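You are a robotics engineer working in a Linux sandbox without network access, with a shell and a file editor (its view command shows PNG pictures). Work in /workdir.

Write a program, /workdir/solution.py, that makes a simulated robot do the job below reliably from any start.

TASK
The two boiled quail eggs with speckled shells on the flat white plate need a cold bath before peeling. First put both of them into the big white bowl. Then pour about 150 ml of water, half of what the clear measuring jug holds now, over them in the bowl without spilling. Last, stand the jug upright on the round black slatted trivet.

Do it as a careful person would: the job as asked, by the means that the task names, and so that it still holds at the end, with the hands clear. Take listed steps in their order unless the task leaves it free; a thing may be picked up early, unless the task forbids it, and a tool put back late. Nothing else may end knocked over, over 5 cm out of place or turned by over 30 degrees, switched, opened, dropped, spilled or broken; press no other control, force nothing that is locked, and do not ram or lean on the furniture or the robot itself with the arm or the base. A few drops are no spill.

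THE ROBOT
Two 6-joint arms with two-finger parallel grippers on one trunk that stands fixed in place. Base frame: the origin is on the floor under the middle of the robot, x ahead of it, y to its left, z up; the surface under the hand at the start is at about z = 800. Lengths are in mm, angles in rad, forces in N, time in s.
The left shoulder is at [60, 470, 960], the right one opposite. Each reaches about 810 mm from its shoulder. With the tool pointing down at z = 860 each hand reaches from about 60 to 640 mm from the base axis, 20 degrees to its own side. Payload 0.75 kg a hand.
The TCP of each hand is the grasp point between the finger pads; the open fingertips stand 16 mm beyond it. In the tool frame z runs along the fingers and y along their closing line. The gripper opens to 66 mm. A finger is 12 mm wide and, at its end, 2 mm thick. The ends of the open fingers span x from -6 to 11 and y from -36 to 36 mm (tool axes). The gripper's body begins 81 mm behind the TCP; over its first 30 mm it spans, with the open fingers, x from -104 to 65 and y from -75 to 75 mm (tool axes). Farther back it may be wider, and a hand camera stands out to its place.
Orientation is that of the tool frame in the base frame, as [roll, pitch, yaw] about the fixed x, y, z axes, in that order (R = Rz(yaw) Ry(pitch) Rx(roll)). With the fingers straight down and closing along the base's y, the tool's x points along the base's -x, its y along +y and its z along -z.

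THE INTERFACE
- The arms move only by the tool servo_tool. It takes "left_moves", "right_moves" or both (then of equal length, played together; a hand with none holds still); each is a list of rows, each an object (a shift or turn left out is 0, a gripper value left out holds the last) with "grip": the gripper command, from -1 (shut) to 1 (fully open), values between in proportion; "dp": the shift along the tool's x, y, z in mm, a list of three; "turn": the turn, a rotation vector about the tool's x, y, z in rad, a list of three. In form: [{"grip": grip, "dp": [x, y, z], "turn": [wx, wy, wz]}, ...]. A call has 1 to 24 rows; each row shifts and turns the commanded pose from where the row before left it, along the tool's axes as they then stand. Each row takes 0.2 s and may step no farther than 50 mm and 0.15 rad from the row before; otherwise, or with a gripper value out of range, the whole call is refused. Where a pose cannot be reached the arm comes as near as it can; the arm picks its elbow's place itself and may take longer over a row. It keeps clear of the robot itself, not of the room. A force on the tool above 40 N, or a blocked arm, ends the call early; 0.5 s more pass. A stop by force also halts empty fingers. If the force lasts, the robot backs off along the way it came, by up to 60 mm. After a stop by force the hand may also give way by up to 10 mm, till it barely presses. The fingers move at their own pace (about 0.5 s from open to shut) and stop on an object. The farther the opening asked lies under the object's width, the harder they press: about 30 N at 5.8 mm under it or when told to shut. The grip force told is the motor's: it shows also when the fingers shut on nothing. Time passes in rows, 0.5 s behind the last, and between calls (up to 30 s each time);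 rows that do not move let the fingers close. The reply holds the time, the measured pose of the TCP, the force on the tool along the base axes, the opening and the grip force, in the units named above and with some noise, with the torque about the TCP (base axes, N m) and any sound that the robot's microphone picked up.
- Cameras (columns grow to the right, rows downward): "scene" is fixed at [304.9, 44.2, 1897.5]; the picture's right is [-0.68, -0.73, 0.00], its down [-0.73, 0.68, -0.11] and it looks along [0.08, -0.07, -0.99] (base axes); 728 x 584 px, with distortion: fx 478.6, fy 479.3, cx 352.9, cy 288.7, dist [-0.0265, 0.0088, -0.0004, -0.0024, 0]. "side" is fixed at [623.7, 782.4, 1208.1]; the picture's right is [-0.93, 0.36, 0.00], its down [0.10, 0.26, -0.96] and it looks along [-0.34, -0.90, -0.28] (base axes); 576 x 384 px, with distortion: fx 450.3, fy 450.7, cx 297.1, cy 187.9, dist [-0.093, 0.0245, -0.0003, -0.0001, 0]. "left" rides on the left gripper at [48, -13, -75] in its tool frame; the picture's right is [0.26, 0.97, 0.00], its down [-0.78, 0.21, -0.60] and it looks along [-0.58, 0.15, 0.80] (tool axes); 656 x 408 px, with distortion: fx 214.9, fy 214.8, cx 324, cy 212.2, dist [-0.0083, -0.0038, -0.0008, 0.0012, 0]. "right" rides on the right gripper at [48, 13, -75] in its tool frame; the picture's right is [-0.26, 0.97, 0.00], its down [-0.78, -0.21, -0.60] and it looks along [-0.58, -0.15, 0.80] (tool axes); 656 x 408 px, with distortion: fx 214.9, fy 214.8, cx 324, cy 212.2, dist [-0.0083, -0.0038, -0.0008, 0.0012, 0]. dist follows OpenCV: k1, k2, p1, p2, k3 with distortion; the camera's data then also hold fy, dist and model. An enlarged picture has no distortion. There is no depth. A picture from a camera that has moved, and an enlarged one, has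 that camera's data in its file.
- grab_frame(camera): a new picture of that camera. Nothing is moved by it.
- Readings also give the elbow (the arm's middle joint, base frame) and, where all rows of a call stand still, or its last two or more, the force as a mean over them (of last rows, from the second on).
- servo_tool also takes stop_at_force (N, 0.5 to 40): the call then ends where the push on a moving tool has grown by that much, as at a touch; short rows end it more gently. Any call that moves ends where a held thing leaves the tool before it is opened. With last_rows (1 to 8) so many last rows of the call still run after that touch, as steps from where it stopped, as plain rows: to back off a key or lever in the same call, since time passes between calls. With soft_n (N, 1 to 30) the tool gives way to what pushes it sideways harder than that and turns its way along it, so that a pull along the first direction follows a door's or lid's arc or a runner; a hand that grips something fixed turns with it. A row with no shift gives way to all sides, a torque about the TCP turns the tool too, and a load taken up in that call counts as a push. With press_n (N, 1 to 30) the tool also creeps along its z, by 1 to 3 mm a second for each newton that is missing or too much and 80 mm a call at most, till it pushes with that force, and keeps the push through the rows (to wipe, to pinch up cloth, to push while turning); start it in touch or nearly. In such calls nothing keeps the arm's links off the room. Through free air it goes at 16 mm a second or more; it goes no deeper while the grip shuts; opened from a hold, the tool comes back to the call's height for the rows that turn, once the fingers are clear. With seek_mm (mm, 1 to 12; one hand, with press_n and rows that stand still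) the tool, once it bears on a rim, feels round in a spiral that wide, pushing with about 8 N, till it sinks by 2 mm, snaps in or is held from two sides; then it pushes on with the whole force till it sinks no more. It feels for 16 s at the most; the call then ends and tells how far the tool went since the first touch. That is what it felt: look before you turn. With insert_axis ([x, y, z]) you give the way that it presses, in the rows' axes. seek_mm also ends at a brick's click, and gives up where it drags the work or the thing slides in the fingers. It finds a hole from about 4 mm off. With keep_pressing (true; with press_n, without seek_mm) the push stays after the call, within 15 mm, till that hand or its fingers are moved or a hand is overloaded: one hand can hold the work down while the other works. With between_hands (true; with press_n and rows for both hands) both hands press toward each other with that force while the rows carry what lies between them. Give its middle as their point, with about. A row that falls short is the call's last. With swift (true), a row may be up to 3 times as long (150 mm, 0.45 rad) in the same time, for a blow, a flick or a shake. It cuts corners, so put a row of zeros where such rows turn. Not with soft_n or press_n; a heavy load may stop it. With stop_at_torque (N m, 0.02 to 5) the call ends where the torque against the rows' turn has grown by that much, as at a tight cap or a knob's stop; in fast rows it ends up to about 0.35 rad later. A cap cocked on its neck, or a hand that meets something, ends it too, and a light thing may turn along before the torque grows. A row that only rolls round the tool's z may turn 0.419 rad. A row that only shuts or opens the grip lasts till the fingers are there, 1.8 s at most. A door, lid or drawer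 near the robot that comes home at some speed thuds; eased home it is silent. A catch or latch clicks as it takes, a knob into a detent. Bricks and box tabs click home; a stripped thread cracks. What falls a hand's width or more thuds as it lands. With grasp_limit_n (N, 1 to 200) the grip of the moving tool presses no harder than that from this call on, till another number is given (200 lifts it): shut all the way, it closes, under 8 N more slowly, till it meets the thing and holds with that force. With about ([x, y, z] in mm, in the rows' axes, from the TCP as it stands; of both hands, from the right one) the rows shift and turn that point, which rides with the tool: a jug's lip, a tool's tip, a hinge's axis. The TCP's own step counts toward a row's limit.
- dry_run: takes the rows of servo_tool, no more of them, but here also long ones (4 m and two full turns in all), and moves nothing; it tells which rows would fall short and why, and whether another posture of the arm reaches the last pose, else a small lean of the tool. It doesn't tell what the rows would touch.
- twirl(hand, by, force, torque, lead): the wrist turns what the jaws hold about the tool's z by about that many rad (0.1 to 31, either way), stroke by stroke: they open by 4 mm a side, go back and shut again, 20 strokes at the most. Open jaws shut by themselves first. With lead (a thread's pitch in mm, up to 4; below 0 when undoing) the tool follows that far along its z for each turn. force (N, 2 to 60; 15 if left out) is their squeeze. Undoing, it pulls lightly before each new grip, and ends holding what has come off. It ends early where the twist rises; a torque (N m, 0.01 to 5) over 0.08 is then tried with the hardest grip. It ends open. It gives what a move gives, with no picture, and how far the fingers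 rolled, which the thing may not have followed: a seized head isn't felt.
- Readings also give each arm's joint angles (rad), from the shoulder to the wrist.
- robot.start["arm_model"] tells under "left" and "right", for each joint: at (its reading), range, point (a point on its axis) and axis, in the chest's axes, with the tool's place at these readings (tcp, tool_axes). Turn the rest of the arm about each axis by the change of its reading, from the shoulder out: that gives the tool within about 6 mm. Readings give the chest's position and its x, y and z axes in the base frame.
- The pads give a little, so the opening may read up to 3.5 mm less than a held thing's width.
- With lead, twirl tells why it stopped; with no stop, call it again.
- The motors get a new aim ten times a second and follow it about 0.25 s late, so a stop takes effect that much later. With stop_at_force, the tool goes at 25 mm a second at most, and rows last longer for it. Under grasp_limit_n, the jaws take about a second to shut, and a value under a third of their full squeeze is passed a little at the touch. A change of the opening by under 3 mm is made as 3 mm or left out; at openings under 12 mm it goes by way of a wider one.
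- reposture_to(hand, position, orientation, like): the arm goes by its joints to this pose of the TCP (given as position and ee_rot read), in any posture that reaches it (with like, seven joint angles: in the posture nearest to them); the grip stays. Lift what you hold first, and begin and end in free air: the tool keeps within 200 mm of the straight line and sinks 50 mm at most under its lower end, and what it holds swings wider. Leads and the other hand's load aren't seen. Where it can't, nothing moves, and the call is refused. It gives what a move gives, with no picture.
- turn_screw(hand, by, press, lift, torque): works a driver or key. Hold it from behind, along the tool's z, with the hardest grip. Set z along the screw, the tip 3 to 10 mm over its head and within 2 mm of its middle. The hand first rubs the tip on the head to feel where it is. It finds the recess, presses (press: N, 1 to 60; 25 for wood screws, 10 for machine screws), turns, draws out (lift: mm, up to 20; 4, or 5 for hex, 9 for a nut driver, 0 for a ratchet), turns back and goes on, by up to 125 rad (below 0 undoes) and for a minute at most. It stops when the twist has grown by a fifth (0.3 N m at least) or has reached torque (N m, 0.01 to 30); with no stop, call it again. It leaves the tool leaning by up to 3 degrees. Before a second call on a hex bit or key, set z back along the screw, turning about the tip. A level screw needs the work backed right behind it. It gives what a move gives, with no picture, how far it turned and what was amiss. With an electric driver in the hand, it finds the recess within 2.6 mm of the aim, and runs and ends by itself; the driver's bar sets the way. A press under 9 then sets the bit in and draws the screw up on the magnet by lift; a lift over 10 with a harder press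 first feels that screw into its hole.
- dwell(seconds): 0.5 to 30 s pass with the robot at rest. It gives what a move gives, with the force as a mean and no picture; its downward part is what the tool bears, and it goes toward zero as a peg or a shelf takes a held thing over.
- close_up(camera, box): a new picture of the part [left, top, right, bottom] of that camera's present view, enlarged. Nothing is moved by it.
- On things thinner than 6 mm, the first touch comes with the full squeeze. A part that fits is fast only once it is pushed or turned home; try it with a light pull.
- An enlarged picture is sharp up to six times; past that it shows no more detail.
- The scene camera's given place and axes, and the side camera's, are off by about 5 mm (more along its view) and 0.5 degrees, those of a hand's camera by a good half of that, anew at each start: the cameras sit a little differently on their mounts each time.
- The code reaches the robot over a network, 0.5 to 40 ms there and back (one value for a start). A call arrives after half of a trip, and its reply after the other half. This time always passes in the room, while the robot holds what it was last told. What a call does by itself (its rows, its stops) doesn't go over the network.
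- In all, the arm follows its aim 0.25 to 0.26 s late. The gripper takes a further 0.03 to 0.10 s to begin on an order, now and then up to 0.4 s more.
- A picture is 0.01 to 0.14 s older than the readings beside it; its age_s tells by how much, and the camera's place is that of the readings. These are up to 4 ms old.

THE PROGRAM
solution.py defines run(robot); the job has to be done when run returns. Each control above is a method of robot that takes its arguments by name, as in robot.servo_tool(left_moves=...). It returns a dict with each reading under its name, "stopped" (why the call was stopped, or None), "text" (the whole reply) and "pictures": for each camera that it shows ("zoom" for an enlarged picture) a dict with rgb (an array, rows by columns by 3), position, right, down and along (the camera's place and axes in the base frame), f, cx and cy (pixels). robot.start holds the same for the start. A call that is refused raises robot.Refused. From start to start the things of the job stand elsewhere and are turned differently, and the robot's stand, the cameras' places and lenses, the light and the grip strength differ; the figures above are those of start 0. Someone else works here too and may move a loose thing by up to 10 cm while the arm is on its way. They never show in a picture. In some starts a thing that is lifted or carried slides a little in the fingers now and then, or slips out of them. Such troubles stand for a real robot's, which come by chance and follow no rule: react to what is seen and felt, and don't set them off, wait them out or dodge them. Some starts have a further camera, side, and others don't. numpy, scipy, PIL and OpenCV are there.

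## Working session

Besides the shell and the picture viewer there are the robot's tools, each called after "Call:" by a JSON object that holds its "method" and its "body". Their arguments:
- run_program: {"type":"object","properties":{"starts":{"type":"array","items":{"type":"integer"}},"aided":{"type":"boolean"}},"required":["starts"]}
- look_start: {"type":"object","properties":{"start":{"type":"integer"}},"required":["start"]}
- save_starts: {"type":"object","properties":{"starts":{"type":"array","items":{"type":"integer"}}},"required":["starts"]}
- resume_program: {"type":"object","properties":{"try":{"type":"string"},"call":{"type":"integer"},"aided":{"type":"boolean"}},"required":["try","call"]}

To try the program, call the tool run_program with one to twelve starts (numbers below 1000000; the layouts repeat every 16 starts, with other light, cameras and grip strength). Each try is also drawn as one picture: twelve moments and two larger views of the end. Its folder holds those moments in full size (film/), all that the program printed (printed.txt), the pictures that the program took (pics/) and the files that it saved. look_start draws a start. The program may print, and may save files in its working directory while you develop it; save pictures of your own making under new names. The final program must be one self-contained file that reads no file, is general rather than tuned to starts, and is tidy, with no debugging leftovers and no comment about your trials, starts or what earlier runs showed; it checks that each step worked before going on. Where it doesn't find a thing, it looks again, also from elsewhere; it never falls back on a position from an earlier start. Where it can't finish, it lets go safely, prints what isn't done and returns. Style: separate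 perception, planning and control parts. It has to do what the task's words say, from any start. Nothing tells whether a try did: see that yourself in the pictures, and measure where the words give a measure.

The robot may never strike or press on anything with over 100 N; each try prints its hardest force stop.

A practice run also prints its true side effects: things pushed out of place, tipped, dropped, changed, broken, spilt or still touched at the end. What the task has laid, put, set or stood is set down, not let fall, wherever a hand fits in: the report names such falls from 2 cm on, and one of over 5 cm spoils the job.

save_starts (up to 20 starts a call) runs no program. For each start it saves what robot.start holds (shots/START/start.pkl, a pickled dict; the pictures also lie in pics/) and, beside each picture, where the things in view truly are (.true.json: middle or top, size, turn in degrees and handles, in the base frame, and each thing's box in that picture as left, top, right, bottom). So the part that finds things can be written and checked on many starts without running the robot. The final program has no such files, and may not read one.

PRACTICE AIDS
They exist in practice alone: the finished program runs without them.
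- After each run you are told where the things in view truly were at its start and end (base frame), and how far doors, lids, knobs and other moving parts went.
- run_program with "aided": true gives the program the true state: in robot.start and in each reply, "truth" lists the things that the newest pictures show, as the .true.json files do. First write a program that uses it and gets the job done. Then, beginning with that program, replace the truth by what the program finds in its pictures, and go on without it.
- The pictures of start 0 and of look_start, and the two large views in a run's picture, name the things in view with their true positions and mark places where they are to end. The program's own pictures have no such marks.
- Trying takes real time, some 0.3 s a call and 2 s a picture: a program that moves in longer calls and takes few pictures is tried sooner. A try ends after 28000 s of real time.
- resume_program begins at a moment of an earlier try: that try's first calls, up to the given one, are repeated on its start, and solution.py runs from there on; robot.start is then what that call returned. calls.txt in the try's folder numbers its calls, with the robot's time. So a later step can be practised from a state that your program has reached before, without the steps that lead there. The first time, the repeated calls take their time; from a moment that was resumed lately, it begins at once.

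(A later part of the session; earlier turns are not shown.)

View /workdir/dev/m.png

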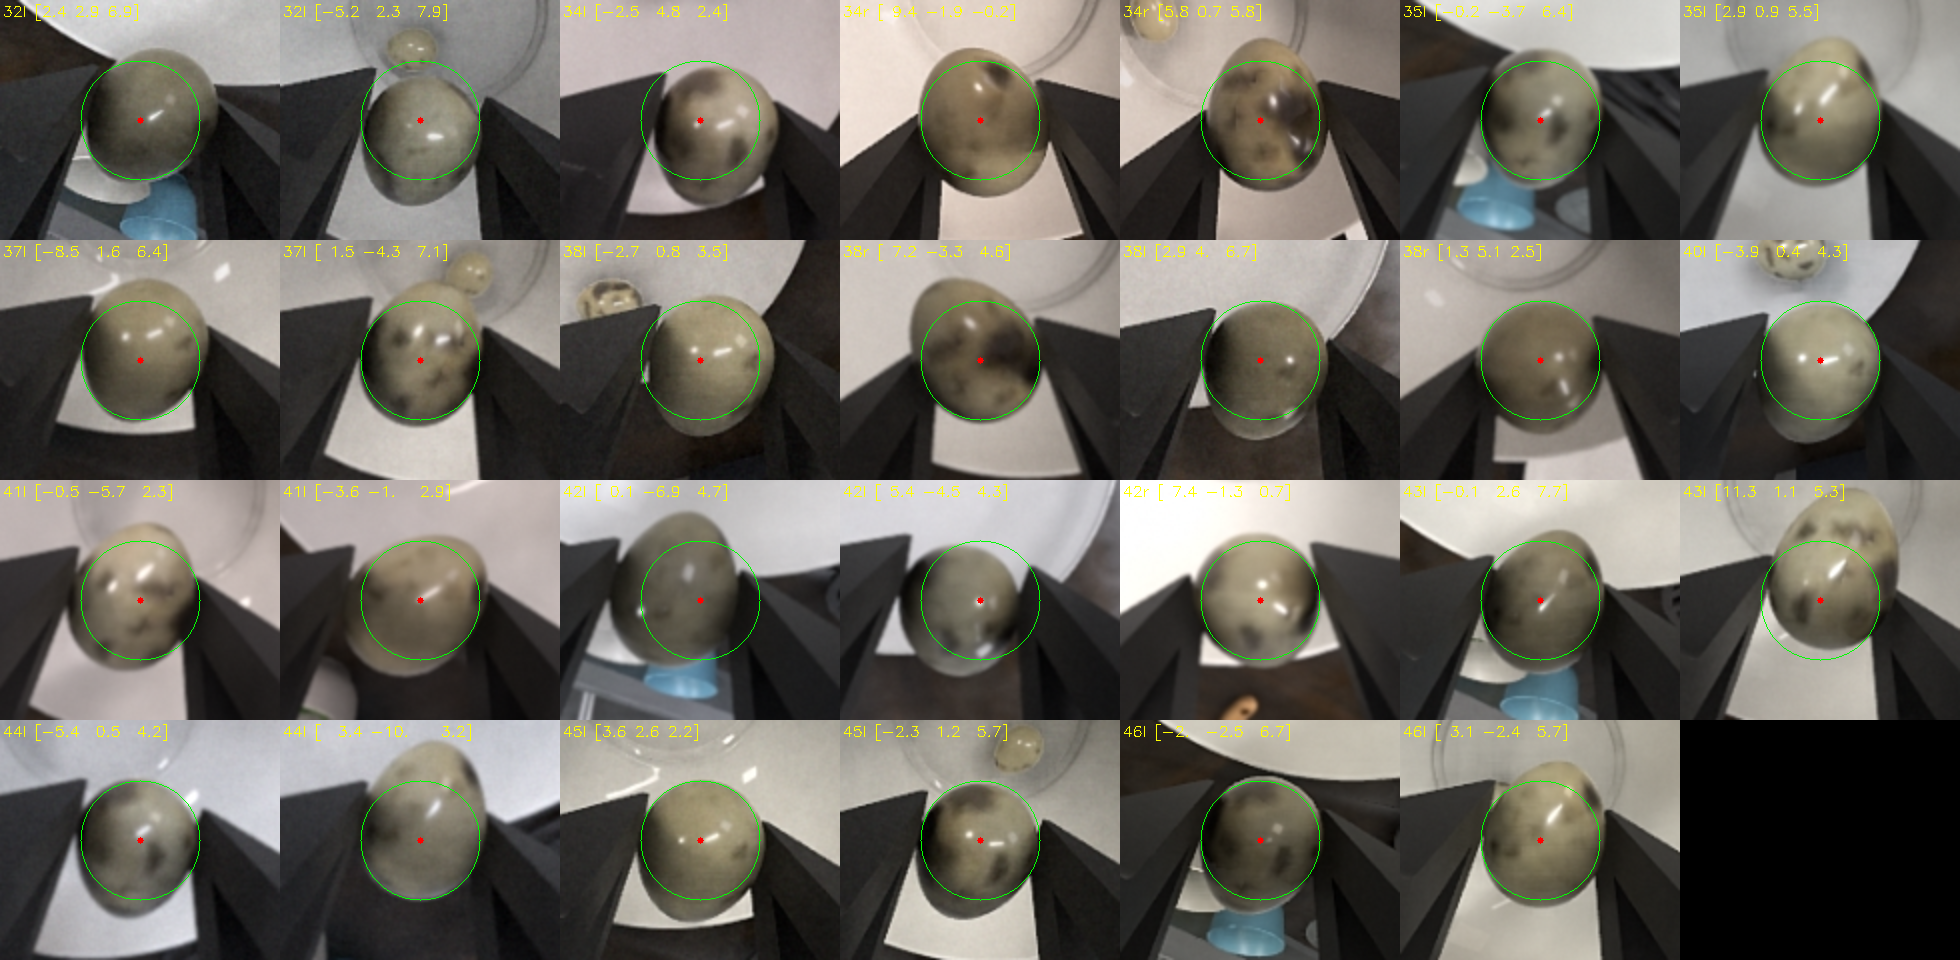

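```bash
cd /workdir/dev; ls; wc -l src/*; cat src/00_head.py src/10_geometry.py
```

```text
a.txt
b.txt
base.py
cm.py
dbg.py
e1.py
ed.py
edit1.py
edit2.py
edit3.py
edit4.py
edit5.py
fake.py
force_relay.py
fs.py
handerr.py
j1.py
j2.py
j3.py
j4.py
j5.py
ld.py
m.png
m1.png
mk.py
mont.py
ov.py
ov0.png
ov1.png
ov2.png
ov2.py
ov3.png
overlay.py
ovs0.png
ovs1.png
rect.py
rect2.py
rim0.pkl
rim0.py
rp.py
sh.py
sol.py
src
src_old1
src_old2
src_old3
t1.py
t10.py
t11.py
t12.py
t13.py
t14.py
t15.py
t16.py
t17.py
t18.py
t19.py
t2.py
t20.py
t21.py
t3.py
t4.py
t5.py
t6.py
t7.py
t8.py
t9.py
tr.sh
truth.pkl
tt.py
tw.py
v.py
w1.py
w2.py
w3.py
water0.py
x1.py
x2.py
x3.py
x4.py
xh.py
   52 src/00_head.py
  151 src/10_geometry.py
  441 src/20_perception.py
  524 src/30_planning.py
  566 src/40_control.py
 1734 total
"""Put two quail eggs into a bowl, pour half of a jug of water over them, stand the jug on a trivet.

Parts: geometry, perception, planning, control. Lengths are in mm, angles in rad, volumes in ml.
Poses are 4 x 4 matrices in the base frame.
"""
import itertools
from collections import Counter
from contextlib import suppress
from dataclasses import dataclass, field, replace
from functools import cache

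import cv2
import numpy as np
from scipy.ndimage import correlate1d, map_coordinates
from scipy.optimize import least_squares
from scipy.spatial.transform import Rotation

# Sizes of the things. The jug's frame has its origin under the jug's axis and x toward the spout.
COUNTER = 800.0
PLATE_RADIUS, PLATE_RIM, PLATE_FLOOR = 99.3, 818.5, 805.5
BOWL_RADIUS, BOWL_RIM, BOWL_FLOOR = 124.0, 898.5, 807.5
CUP_RADIUS, CUP_RIM = 47.5, 874.0
TRIVET_RADIUS, TRIVET_TOP, SLAT_PITCH = 90.0, 818.0, 21.0
EGG_COUNT, EGG_LENGTH, EGG_WIDTH = 2, 34.0, 27.0
JUG_RADIUS, JUG_BASE_RADIUS, JUG_HEIGHT, SPOUT_LENGTH = 58.65, 49.0, 144.0, 11.55
HANDLE_RADIUS, HANDLE_THICKNESS, HANDLE_WIDTH, HANDLE_END = 94.6, 9.0, 27.0, 30.0
HANDLE_TOP, HANDLE_TOP_WIDTH, PINCH_HEIGHT = 132.0, 22.0, 88.0
LIP = np.array([JUG_RADIUS + SPOUT_LENGTH, 0.0, JUG_HEIGHT])

# Outlines seen from above, as (distance from the axis, height).
PLATE_PROFILE = [(0, PLATE_FLOOR), (62, PLATE_FLOOR), (76, 812), (97, 820), (100, 820), (101, COUNTER)]
BOWL_PROFILE = [(0, BOWL_FLOOR), (52, BOWL_FLOOR), (73, 825), (100, 857), (121, 900), (125, 900), (126, COUNTER)]

# Water: the jug's inside, and what the bowl holds with two eggs in it, as (radius of the calm water's edge, volume).
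# Rippled water has no meniscus, so its edge looks narrower.
JUG_FLOOR, JUG_FLOOR_RADIUS, JUG_TAPER, USUAL_LEVEL = 5.0, 47.4, 0.065, 44.5
BOWL_CONTENT, MENISCUS = [(54, 25), (60, 62), (64.2, 91), (70, 136), (75.4, 184), (86, 300)], 5.0
PORTION = 150.0
JUG_WEIGHT = {'full': 4.5, 'half': 3.0}  # N

# The robot.
SHOULDERS = {'left': np.array([60.0, 470.0, 960.0]), 'right': np.array([60.0, -470.0, 960.0])}
OTHER_HAND = {'left': 'right', 'right': 'left'}
UPPER_ARM, FOREARM, HAND_LENGTH, ELBOW_BEND = 305.9, 300.0, 199.8, 0.1968
FULL_REACH, EASY_REACH = 599.0, 582.0  # from the shoulder to the wrist
ARM_WEIGHTS = (8.4, 8.3, 3.8)  # N, lumped at the elbow, the wrist and the TCP
SHOULDER_STRENGTH = 10.1  # N m, the load that a shoulder lifts with ease
STAND_FRONT, STAND_TOP = 205.0, 840.0
FULL_OPENING, FINGERTIP = 66.0, 16.0
UP = np.array([0.0, 0.0, 1.0])


# ---------------------------------------------------------------------------------------------
# Geometry
# ---------------------------------------------------------------------------------------------

def rot(axis, angle):
    """Rotation matrix (or one for each angle) about 'x', 'y' or 'z'."""
    return Rotation.from_rotvec(np.multiply.outer(angle, np.eye(3)['xyz'.index(axis)])).as_matrix()


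def rotation(vector):
    return Rotation.from_rotvec(vector).as_matrix()


def rotation_vector(matrix):
    return Rotation.from_matrix(matrix).as_rotvec()


def pose(position=(0, 0, 0), axes=np.eye(3)):
    result = np.eye(4)
    result[:3, :3], result[:3, 3] = axes, position
    return result


def shifted(frame, shift):
    return pose(shift) @ frame


def plus(frame, change):
    """The pose changed by a shift and a turn about its own origin, both along the base axes."""
    return pose(frame[:3, 3] + change[:3], rotation(change[3:]) @ frame[:3, :3])


def difference(frame, other):
    return np.r_[frame[:3, 3] - other[:3, 3], rotation_vector(frame[:3, :3] @ other[:3, :3].T)]


def turned_about(point, axes):
    """The motion that turns by `axes` and leaves `point` in its place."""
    return pose(point - axes @ point, axes)


def transform(frame, points):
    return points @ np.swapaxes(frame[..., :3, :3], -1, -2) + frame[..., None, :3, 3]


def pointing_down(heading, pitch=0.0):
    """Tool axes with the fingers swung by `pitch` from straight down toward `heading`."""
    return rot('z', heading) @ rot('y', -pitch) @ np.diag([-1.0, 1.0, -1.0])


def wrap(angle):
    return (angle + np.pi) % (2 * np.pi) - np.pi


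def bearing(vector):
    return np.arctan2(vector[..., 1], vector[..., 0])


def direction(angle):
    return np.stack([np.cos(angle), np.sin(angle), np.zeros_like(angle, dtype=float)], -1)


def span(a, b):
    """Distance as seen from above."""
    return np.linalg.norm(np.asarray(a)[..., :2] - np.asarray(b)[..., :2], axis=-1)


def at_height(point, z):
    return np.array([point[0], point[1], z], float)


def nearer_to(point, other, distance):
    """The point, drawn level toward the other until it is no farther from it than `distance`."""
    return point + at_height(other - point, 0) * max(0.0, 1 - distance / (span(point, other) + 1e-9))


def angles(count):
    return np.linspace(-np.pi, np.pi, count, endpoint=False)


def circle(centre, radius, count=120):
    return centre + radius * direction(angles(count))


def line(start, goal, step=25.0, turn=0.1):
    """Poses on the straight way from `start` (left out) to `goal`."""
    shift, swing = goal[:3, 3] - start[:3, 3], rotation_vector(start[:3, :3].T @ goal[:3, :3])
    count = max(1, int(np.ceil(max(np.linalg.norm(shift) / step, np.linalg.norm(swing) / turn))))
    return [pose(start[:3, 3] + t * shift, start[:3, :3] @ rotation(t * swing))
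            for t in np.arange(1, count + 1) / count]


def eased(way, step, turn):
    """Poses along a way, at most `step` and `turn` apart, that gather speed and lose it again gently."""
    changes = np.array([difference(b, a) for a, b in zip(way, way[1:])])
    sizes = np.maximum(np.linalg.norm(changes[:, :3], axis=1) / step, np.linalg.norm(changes[:, 3:], axis=1) / turn)
    marks = np.r_[0, np.cumsum(sizes + 1e-6)]
    rows = np.arange(int(marks[-1]) + 4)
    progress = np.cumsum(np.minimum(4, np.minimum(rows, rows[::-1]) + 1))
    places = np.interp(progress / progress[-1] * marks[-1], marks, np.arange(len(way)))
    return [plus(way[i], (place - i) * changes[i]) for place, i in zip(places, np.minimum(places.astype(int), len(way) - 2))]


@dataclass
class Egg:
    centre: np.ndarray
    yaw: float


@dataclass
class World:
    """Where the things stand: the middle of each one's rim or top, and the jug's pose."""
    bowl: np.ndarray = None
    plate: np.ndarray = None
    trivet: np.ndarray = None
    jug: np.ndarray = None
    cups: list = field(default_factory=list)
    eggs: list = field(default_factory=list)

    def is_laid_out(self):
        return all(thing is not None for thing in (self.bowl, self.plate, self.trivet, self.jug))

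    def in_bowl(self, egg):
        return span(egg.centre, self.bowl) < BOWL_RADIUS - 45

    def is_free(self, point, room):
        """Whether a place on the counter has that much room to its front edge and to all things but the jug."""
        things = [(self.bowl, BOWL_RADIUS), (self.plate, PLATE_RADIUS), (self.trivet, TRIVET_RADIUS)]
        things += [(cup, CUP_RADIUS) for cup in self.cups]
        front = (self.bowl[0] + self.plate[0]) / 2 - BOWL_RADIUS + 3
        return point[0] > front + room and all(span(point, middle) > radius + room for middle, radius in things)

    def dish_near(self, point):
        """The middle and the radius of the rim of the nearer dish, or None."""
        dishes = [dish for dish in ((self.plate, PLATE_RADIUS), (self.bowl, BOWL_RADIUS)) if dish[0] is not None]
        return min(dishes, key=lambda dish: span(dish[0], point), default=None)


def water_radius(level):
    return JUG_FLOOR_RADIUS + JUG_TAPER * (level - JUG_FLOOR)


def jug_content(level):
    return np.pi * water_radius((JUG_FLOOR + level) / 2) ** 2 * (level - JUG_FLOOR) / 1000


def level_for(content):
    levels = np.linspace(JUG_FLOOR, JUG_HEIGHT)
    return np.interp(content, jug_content(levels), levels)
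```

```bash
cd /workdir/dev; cat src/20_perception.py | head -420
```

```text
# ---------------------------------------------------------------------------------------------
# Perception
# ---------------------------------------------------------------------------------------------

WORK_MIDDLE, WORK_HALF = np.array([520.0, 0.0, 0.0]), (330, 680)


class View:
    """A picture and its camera. What is hidden or outside the picture reads as NaN."""

    def __init__(self, picture):
        self.rgb = np.array(picture['rgb'], np.float32)
        self.eye = np.array(picture['position'], float)
        u, _, vt = np.linalg.svd(np.array([picture[k] for k in ('right', 'down', 'along')], float).T)
        self.axes = u @ vt
        self.focal = np.array([picture['f'], picture.get('fy', picture['f'])], float)
        self.middle = np.array([picture['cx'], picture['cy']], float)
        self.dist = picture.get('dist', np.zeros(5))
        self.size = np.array(self.rgb.shape[1::-1])

    @property
    def tone(self):
        return np.log(self.rgb.mean(2) + 10)

    @property
    def yellow(self):
        return np.log(self.rgb[..., :2].mean(2) + 20) - np.log(self.rgb[..., 2] + 20)

    @property
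    def cyan(self):
        return np.log(self.rgb[..., 1:].mean(2) + 20) - np.log(self.rgb[..., 0] + 20)

    def project(self, points):
        local = (points - self.eye) @ self.axes
        flat = local[..., :2] / np.maximum(local[..., 2:], 1.0)
        x, y = flat[..., 0], flat[..., 1]
        k1, k2, p1, p2, k3 = self.dist
        r2 = np.minimum(x * x + y * y, 4.0)
        gain = 1 + r2 * (k1 + r2 * (k2 + r2 * k3))
        bent = np.stack([x * gain + 2 * p1 * x * y + p2 * (r2 + 2 * x * x),
                         y * gain + 2 * p2 * x * y + p1 * (r2 + 2 * y * y)], -1)
        return bent * self.focal + self.middle

    def move(self, motion):
        self.eye, self.axes = transform(motion, self.eye)[0], motion[:3, :3] @ self.axes

    def pixels_per_mm(self, point):
        return self.focal[0] / ((point - self.eye) @ self.axes[:, 2])

    def box_around(self, points):
        """The part of the picture that holds the points, in the picture's own proportions."""
        pixels = self.project(points)
        low, high = pixels.min(0), pixels.max(0)
        half = min(((high - low) / self.size).max(), 1.0) * self.size / 2
        middle = np.clip((low + high) / 2, half, self.size - half)
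        return [int(v) for v in (*(middle - half), *(middle + half))]

    def hide(self, points):
        """Blanks out the convex body that has these corners."""
        hull = cv2.convexHull(np.clip(self.project(points), -1e4, 1e4).astype(np.int32))
        mask = cv2.fillConvexPoly(np.zeros(self.rgb.shape[:2], np.uint8), hull, 1)
        grow = 2 * int(self.focal[0] / 45) + 1
        self.rgb[cv2.dilate(mask, np.ones((grow, grow), np.uint8)) > 0] = np.nan


def sample(image, pixels):
    return map_coordinates(image, [pixels[..., 1], pixels[..., 0]], order=1, cval=np.nan)


def blur(image, sigma):
    return cv2.GaussianBlur(image, (0, 0), max(sigma, 0.3))


class Chart:
    """A level plane as it looks from straight above, on a grid in mm."""

    def __init__(self, view, image, centre, half, step):
        xs, ys = (np.arange(-h, h + step / 2, step) for h in np.broadcast_to(half, 2))
        self.step = step
        self.points = centre + np.stack([*np.meshgrid(xs, ys, indexing='ij'), np.zeros((len(xs), len(ys)))], -1)
        self.image = sample(blur(image, 0.4 * step * view.pixels_per_mm(centre)), view.project(self.points))

    def rings(self, radii, rate, count=60):
        """For each cell the mean, over all directions, of `rate` of the values found at those distances."""
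        pad = int(max(radii) / self.step) + 2
        wide = np.pad(self.image, pad, constant_values=np.nan)
        rows, columns = self.image.shape
        total = np.zeros_like(self.image)
        for way in direction(angles(count))[:, :2]:
            cells = pad + np.rint(np.outer(radii, way) / self.step).astype(int)
            total += np.nan_to_num(rate(*(wide[i:i + rows, j:j + columns] for i, j in cells)))
        return total / count

    def peaks(self, score, apart, count):
        """The best places as (score, point), no two of them nearer than `apart`."""
        score, found = np.nan_to_num(score, nan=-np.inf), []
        for _ in range(count):
            cell = np.unravel_index(score.argmax(), score.shape)
            found.append((score[cell], self.points[cell]))
            score = np.where(span(self.points, self.points[cell]) < apart, -np.inf, score)
        return found


def brighter_inside(limit):
    return lambda inner, outer: np.clip((inner - outer) / limit, -0.5, 1)


def bright_line(limit):
    return lambda inner, middle, outer: np.clip((middle - np.maximum(inner, outer)) / limit, -0.3, 1)


def normals_of(pixels):
    """Unit normals of a curve in a picture; outward for one that runs anticlockwise as seen from above."""
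    along = np.gradient(pixels, axis=0)
    return np.stack([-along[:, 1], along[:, 0]], -1) / (np.linalg.norm(along, axis=-1, keepdims=True) + 1e-9)


def balanced(kernel):
    """The kernel with its positive and its negative part each scaled to a sum of one."""
    return kernel / np.where(kernel > 0, kernel[kernel > 0].sum(), -kernel[kernel < 0].sum())


TAPS = np.linspace(-3, 3, 19)
EDGE_KERNELS = {'drop': balanced(-TAPS * np.exp(-TAPS ** 2 / 2)), 'line': balanced((1 - TAPS ** 2) * np.exp(-TAPS ** 2 / 2))}


def trace(image, pixels, reach, width, kind):
    """Looks across a curve for a 'drop' in brightness or a bright 'line'.

    Gives the best place by each point, the curve's normal there and the contrast (NaN where hidden).
    """
    normals = normals_of(pixels)
    step = width / 3
    offsets = np.arange(-int(reach / step) - 9, int(reach / step) + 10) * step
    profile = sample(image, pixels[:, None] + offsets[:, None] * normals[:, None])
    response = correlate1d(profile, EDGE_KERNELS[kind], axis=1)[:, 9:-9]
    best = np.nan_to_num(response, nan=-np.inf).argmax(1)
    contrast = np.where(np.isnan(response[:, response.shape[1] // 2]), np.nan, response[np.arange(len(best)), best])
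    return pixels + offsets[9 + best, None] * normals, normals, contrast


@dataclass
class Fit:
    """A fitted shape: its parameters and, curve by curve, how many points it has, has in view and has on an edge."""
    values: np.ndarray
    points: np.ndarray
    seen: np.ndarray
    hits: np.ndarray

    def in_view(self):
        return self.seen.sum() / self.points.sum()

    def matched(self, curves=slice(None)):
        return self.hits[curves].sum() / max(self.seen[curves].sum(), 1)


def fit_curves(view, curves, kinds, start, spread, reaches, width, contrast):
    """Fits the parameters of `curves`, which gives curves in space, to edges of the given kinds in a picture.

    `spread` is how far each parameter may stray; `reaches` (how far to look, pass by pass) and `width`
    (the blur of an edge) are in mm.
    """
    start, spread = np.array(start, float), np.array(spread, float)
    values, scale = start, view.pixels_per_mm(curves(start)[0].mean(0))
    width, tone = max(width * scale, 0.8), view.tone
    for reach in reaches:
        traces = [trace(tone, view.project(curve), reach * scale, width, kind) for curve, kind in zip(curves(values), kinds)]
        found, normals, strength = (np.concatenate(part) for part in zip(*traces))
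        good, slack = strength > contrast, max(reach * scale / 6, width / 2)

        def misses(trial):
            return good * np.nan_to_num(((view.project(np.vstack(curves(trial))) - found) * normals).sum(1)) / slack

        def residuals(trial):
            miss = misses(trial)
            return np.r_[np.sign(miss) * np.sqrt(np.log1p(miss * miss)), (trial - start) / spread]

        values = least_squares(residuals, values, x_scale=spread, max_nfev=25).x
    points = np.array([len(part[0]) for part in traces])
    seen, hits = np.add.reduceat([np.isfinite(strength), good & (abs(misses(values)) < 2)], np.cumsum(points) - points, 1, int)
    return Fit(values, points, seen, hits)


def find_white_disc(view, radius, height, near=None):
    """The middle of the rim of a white dish, or None."""
    centre, half = (WORK_MIDDLE, WORK_HALF) if near is None else (near, radius + 150)
    chart = Chart(view, view.tone, at_height(centre, height), half, 3.0)
    white = np.nanpercentile(chart.image, 98)
    score = chart.rings([radius - 6, radius + 6], brighter_inside(0.4))
    for ring in (0.55, 0.85):
        score += chart.rings([ring * radius], lambda tone: np.clip(tone - white + 0.45, -0.5, 0.1), 24)
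    for _, point in chart.peaks(score, radius / 2, 2):
        fit = fit_curves(view, lambda v: [circle(point + v, radius)], ['drop'], (0, 0, 0), (20, 20, 6), (10, 5, 4), 2, 0.2)
        inside = sample(view.tone, view.project(circle(point, 0.8 * radius)))
        if fit.in_view() * fit.matched() > 0.4 and abs(fit.values[2]) < 30 and np.nanpercentile(inside, 65) > white - 0.4:
            return level_with(view, point + fit.values, height)
    return None


def level_with(view, point, height):
    """The point at that height which the camera sees in the same place."""
    return view.eye + (point - view.eye) * (height - view.eye[2]) / (point[2] - view.eye[2])


def find_cups(view):
    """The middles of the rims of the cups that stand about."""
    chart = Chart(view, np.log(view.rgb.max(2) + 10), at_height(WORK_MIDDLE, CUP_RIM), WORK_HALF, 2.5)
    score = chart.rings([CUP_RADIUS - 3, CUP_RADIUS + 6], brighter_inside(0.8))
    return [point for value, point in chart.peaks(score, 90, 4) if value > 0.55]


def slat_waves(chart):
    """The chart's fine detail times a wave of the slats' pitch, for each direction in turn."""
    filled = np.where(np.isnan(chart.image), np.nanmedian(chart.image), chart.image)
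    detail = np.clip(filled - blur(filled, 9 / chart.step), -0.2, 0.2)
    for way in direction(np.linspace(0, np.pi, 45, endpoint=False)):
        yield detail * np.exp(2j * np.pi * (chart.points @ way) / SLAT_PITCH)


def trivet_guesses(view):
    """Places with stripes of the trivet's pitch, the likeliest first."""
    chart = Chart(view, view.tone, at_height(WORK_MIDDLE, TRIVET_TOP), WORK_HALF, 3.0)
    score = np.max([np.hypot(blur(wave.real, 13), blur(wave.imag, 13)) for wave in slat_waves(chart)], axis=0)
    score[chart.points[..., 0] < STAND_FRONT + TRIVET_RADIUS] = 0
    return [point for value, point in chart.peaks(score, TRIVET_RADIUS, 3) if value > 0.012]


def fit_trivet(view, guess, reach=40):
    """The middle of the trivet's top from a close picture, by a ring with slats in it; or None."""
    chart = Chart(view, view.tone, guess, TRIVET_RADIUS + reach, 1.0)
    score = sum(chart.rings(TRIVET_RADIUS + np.array([-5, beside]), lambda ring, gap: np.clip((ring - gap) / 0.3, -0.3, 1), 90)
                for beside in (-12, 2))
    value, point = chart.peaks(score, 1, 1)[0]
    if value < 0.7:
        return None
    inside = Chart(view, view.tone, point, 76, 2.0)
    stripes = max(abs(wave[span(inside.points, point) < 76].mean()) for wave in slat_waves(inside))
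    return point if stripes > 0.018 else None


def jug_top_curves(jug):
    """The rim and the two sides of the handle's upper arm."""
    turn, arm = angles(150), np.linspace(-66, -88, 14)
    radius = JUG_RADIUS + SPOUT_LENGTH * np.exp(-(turn / 0.314) ** 2)
    sides = [np.outer(arm[::side], (1, 0, 0)) + (0, side * HANDLE_TOP_WIDTH / 2, HANDLE_TOP) for side in (1, -1)]
    return [transform(jug, curve) for curve in (radius[:, None] * direction(turn) + JUG_HEIGHT * UP, *sides)]


JUG_TOP_KINDS = ('line', 'drop', 'drop')


def jug_guesses(view, foot=COUNTER):
    """Places with a thin bright ring above a pale disc of water, as the middle of the jug's rim."""
    rim = Chart(view, view.tone, at_height(WORK_MIDDLE, foot + JUG_HEIGHT), WORK_HALF, 2.0)
    water = Chart(view, view.tone, at_height(WORK_MIDDLE, foot + 35), WORK_HALF, 2.0)
    disc = water.rings([46, 55], brighter_inside(0.15), 40)
    score = rim.rings(JUG_RADIUS + np.array([-4, 0, 4]), bright_line(0.08)) + 0.5 * cv2.dilate(disc, np.ones((7, 7), np.uint8))
    return [point for _, point in rim.peaks(score, 50, 5)]


def find_rim(view, guess, reach):
    """How clearly a close picture shows the jug's rim near the guess, and where its middle is."""
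    chart = Chart(view, view.tone, guess, JUG_RADIUS + reach + 5, 0.8)
    return chart.peaks(chart.rings(JUG_RADIUS + np.array([-2.4, 0, 2.4]), bright_line(0.08), 90), 1, 1)[0]


def fit_jug(view, guess):
    """The pose of an upright jug from a close picture, given roughly the middle of its rim; or None."""
    foot = find_rim(view, guess, 20)[1] - JUG_HEIGHT * UP
    tone, scale = view.tone, view.pixels_per_mm(guess)

    def evidence(yaw):
        curves = zip(jug_top_curves(pose(foot, rot('z', yaw))), JUG_TOP_KINDS, (0.8, 2.0, 2.0))
        return sum(np.nansum(np.clip(trace(tone, view.project(curve), near * scale, 0.7 * scale, kind)[2], 0, 0.08))
                   for curve, kind, near in curves)

    fit = fit_curves(view, lambda v: jug_top_curves(pose(foot + v[:3], rot('z', v[3]))), JUG_TOP_KINDS,
                     (0, 0, 0, max(angles(120), key=evidence)), (5, 5, 15, 0.2), (2.5, 1.5, 1.5), 0.7, 0.03)
    if fit.in_view() < 0.6 or fit.matched(0) < 0.55:
        return None
    rim = level_with(view, foot + fit.values[:3] + JUG_HEIGHT * UP, guess[2])
    return pose(rim - JUG_HEIGHT * UP, rot('z', fit.values[3]))


def loose_egg_guesses(view, near):
    """Small bright spots on the dark counter around a place."""
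    chart = Chart(view, view.tone, at_height(near, COUNTER + EGG_WIDTH / 2), 380, 2.5)
    score = chart.rings([6, 24], brighter_inside(0.6), 16)
    return [point for value, point in chart.peaks(score, 30, 6) if value > 0.5]


def find_eggs(view, middle, radius):
    """The eggs that lie within `radius` of `middle`, at its height: blobs that are yellower than a dish, or brighter than the counter."""
    chart = Chart(view, view.yellow, middle, radius + 25, 0.7)
    tone = Chart(view, view.tone, middle, radius + 25, 0.7).image
    inside = (span(chart.points, middle) < radius + 12) & np.isfinite(tone)
    if inside.sum() < 2000:
        return []
    ground, brightest = np.percentile(tone[inside], (40, 97))
    if middle[2] > COUNTER + EGG_WIDTH / 2 + 2:
        white = np.percentile(tone[inside], 75)
        tint = blur(chart.image - np.median(chart.image[inside & (tone > white - 0.3)]), 1.0)
        lit = inside & (tone > white - 1.1)
        mask = lit & (tint > max(0.05, 0.5 * np.nanpercentile(tint[lit], 100 - 100 * 500 / lit.sum())))
    else:
        mask = inside & (tone > ground + max(0.25, 0.4 * (brightest - ground)))
    mask = cv2.morphologyEx(mask.astype(np.uint8), cv2.MORPH_OPEN, np.ones((5, 5), np.uint8))
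    eggs = []
    for contour in cv2.findContours(mask, cv2.RETR_EXTERNAL, cv2.CHAIN_APPROX_NONE)[0]:
        body = cv2.fillConvexPoly(np.zeros_like(mask), cv2.convexHull(contour), 1) > 0
        eggs += eggs_in_blob(view, chart.points[body], chart.step)
    return eggs


def eggs_in_blob(view, points, step):
    """No egg, one egg or two that touch, from the cells of a blob."""
    centre = points.mean(0)
    sight = (centre - view.eye) / np.linalg.norm(centre - view.eye)
    share = len(points) * step ** 2 * abs(sight[2]) / (np.pi / 4 * EGG_LENGTH * EGG_WIDTH)
    slant = direction(bearing(sight))
    upright = (points - centre) - np.outer((points - centre) @ slant, slant) * (1 - abs(sight[2]))
    spreads, axes = np.linalg.eigh(np.cov(upright[:, :2].T) + 1e-3 * np.eye(2))
    if 1.5 < share < 2.8 and spreads[1] > 2 * spreads[0]:
        half = upright[:, :2] @ axes[:, 1] > 0
        return eggs_in_blob(view, points[half], step) + eggs_in_blob(view, points[~half], step)
    return [Egg(centre, bearing(axes[:, 1]))] if 0.45 < share < 1.5 and spreads[1] < 4 * spreads[0] else []


def water_in_bowl(view, bowl):
    """How much water a close picture shows in the bowl, by its bluish disc; None if the bowl is not in that place."""
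    fit = fit_curves(view, lambda v: [circle(bowl + v, BOWL_RADIUS)], ['drop'], (0, 0, 0), (8, 8, 15), (8, 5, 3, 3), 1.2, 0.2)
    middle = bowl + fit.values
    if fit.matched() < 0.3 or span(level_with(view, middle, BOWL_RIM), bowl) > 6:
        return None
    radii = np.arange(46, 96, 0.25)
    depth = BOWL_RIM - np.interp(radii, *np.transpose(BOWL_PROFILE))
    pixels = view.project(middle + radii[:, None] * direction(angles(180))[:, None] - depth[:, None] * UP)
    tone, cyan = sample(view.tone, pixels), sample(blur(view.cyan, 1.0), pixels)
    cyan = cyan[tone[:, radii > 60].min(1) > np.nanpercentile(tone, 90) - 0.9]
    if len(cyan) < 40:
        return None
    tint = np.median(cyan - cyan[:, -20:].mean(1, keepdims=True), axis=0)
    drop = tint[:-10] - tint[10:]
    peak = drop.argmax()
    if drop[peak] < 0.018:
        return 0.0
    near = slice(max(peak - 12, 0), peak + 13)
    edge = np.average(radii[5:-5][near], weights=np.maximum(drop[near] - drop[peak] / 2, 0))
    band, pool = np.interp([edge - 1.7, edge - 11], radii, tint)
    rippled = edge > 62.5 and band < 1.35 * pool
    return float(np.interp(edge + MENISCUS * rippled, *np.transpose(BOWL_CONTENT)))


HAND_SPREAD = np.array([15, 15, 12, 0.06, 0.06, 0.04])


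def hand_error(values, tcp):
    """The motion from where a hand is thought to be to where it is: a shift and a turn about its TCP."""
    return shifted(turned_about(tcp, rotation(values[3:6])), values[:3])


def likely_shifts(view, curves, kinds, reach, count=4):
    """The shifts of the camera, up to `reach`, that best lay the curves on edges of the picture."""
    scale, tone, step = view.pixels_per_mm(curves[0].mean(0)), view.tone, reach / 9
    down, right = np.gradient(blur(tone, 0.7 * step * scale) * scale * step / 0.06)
    ridge = np.nan_to_num(np.clip((blur(tone, 0.7 * scale) - blur(tone, 2 * scale)) / 0.04, 0, 1))
    ridge = blur(cv2.dilate(ridge, np.ones((3, 3))), scale)
    shifts = step * np.array(list(itertools.product(range(-9, 10), range(-9, 10), range(-6, 7))))
    score = -0.004 * (shifts / step ** 2 * shifts).sum(1)
    for curve, kind in zip(curves, kinds):
        pixels, normals = view.project(curve[::2] - shifts[:, None]), normals_of(view.project(curve))[::2]
        drop = -sample(right, pixels) * normals[:, 0] - sample(down, pixels) * normals[:, 1]
        score += np.nansum(sample(ridge, pixels) if kind == 'line' else np.clip(drop, -0.3, 1), axis=1)
    best = []
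    for _ in range(count):
        best.append(shifts[score.argmax()])
        score[np.linalg.norm(shifts - best[-1], axis=1) < 3 * step] = -np.inf
    return best


def sight_dish(view, tcp, centre, radius):
    """The hand's error from its own picture of a white dish whose rim is known; or None."""
    rim = circle(centre, radius, 180)
    fits = [fit_curves(view, lambda v: [transform(np.linalg.inv(hand_error(v, tcp)), rim)], ['drop'],
                       (*shift, 0, 0, 0), HAND_SPREAD, (14, 8, 4, 3), 1.0, 0.25)
            for shift in likely_shifts(view, [rim], ['drop'], 45, 3)]
    fits = [fit for fit in fits if np.linalg.norm(fit.values[:3]) < 38 and np.linalg.norm(fit.values[3:]) < 0.14]
    fit = max(fits, key=lambda fit: fit.hits.sum(), default=None)
    return hand_error(fit.values, tcp) if fit and fit.in_view() > 0.3 and fit.matched() > 0.65 else None


def cone_outline(eye, low, high, count):
    """The left side, the right side and the near foot of an upright cone, given by (radius, height) at its ends."""
    radius, height = np.linspace(low, high, count).T[..., None]
    at_eye = low[0] + (high[0] - low[0]) * (eye[2] - low[1]) / (high[1] - low[1])
    half = np.arccos(np.clip(at_eye / np.hypot(*eye[:2]), -1, 1))
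    left, right = (radius * direction(bearing(eye) + side * half) + height * UP for side in (-1, 1))
    return left[::-1], right, low[0] * direction(bearing(eye) + np.linspace(-half, half, 2 * count)) + low[1] * UP


def jug_curves(jug, eye, level):
    """The edges that an upright jug shows to an eye nearby: those of its top, of the handle's bar and of the water."""
    eye = transform(np.linalg.inv(jug), eye)[0]
    bar, section = np.array([-HANDLE_RADIUS, 0, 0]), np.array([HANDLE_THICKNESS / 2, HANDLE_WIDTH / 2, 1])
    sides = [bar + section * side for side in cone_outline((eye - bar) / section, (1, HANDLE_END + 8), (1, 110), 24)[:2]]
    arc = np.linspace(-1, 1, 7)[:, None]
    end = bar + 4 * np.sin(arc) * direction(bearing(eye - bar) + np.pi / 2) + (HANDLE_END + 4 - 4 * np.cos(arc)) * UP
    handle = [curve - np.outer(curve[:, 2] - PINCH_HEIGHT, (0.05, 0, 0)) for curve in (*sides, end)]
    wall = cone_outline(eye, (JUG_FLOOR_RADIUS, JUG_FLOOR), (water_radius(level), level), 14)
    shores = [water_radius(level) * direction(bearing(eye) + turn) + level * UP
              for turn in (np.linspace(1.2, -1.2, 28), np.pi + np.linspace(-1.4, 1.4, 24))]
    return jug_top_curves(jug) + [transform(jug, curve) for curve in (*handle, *wall, *shores)]


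JUG_KINDS, HANDLE_CURVES = JUG_TOP_KINDS + 8 * ('drop',), slice(1, 6)


def sight_jug(view, tcp, jug, level, afresh):
    """The hand's error and the water's level from the hand's picture of the jug; or None.
```

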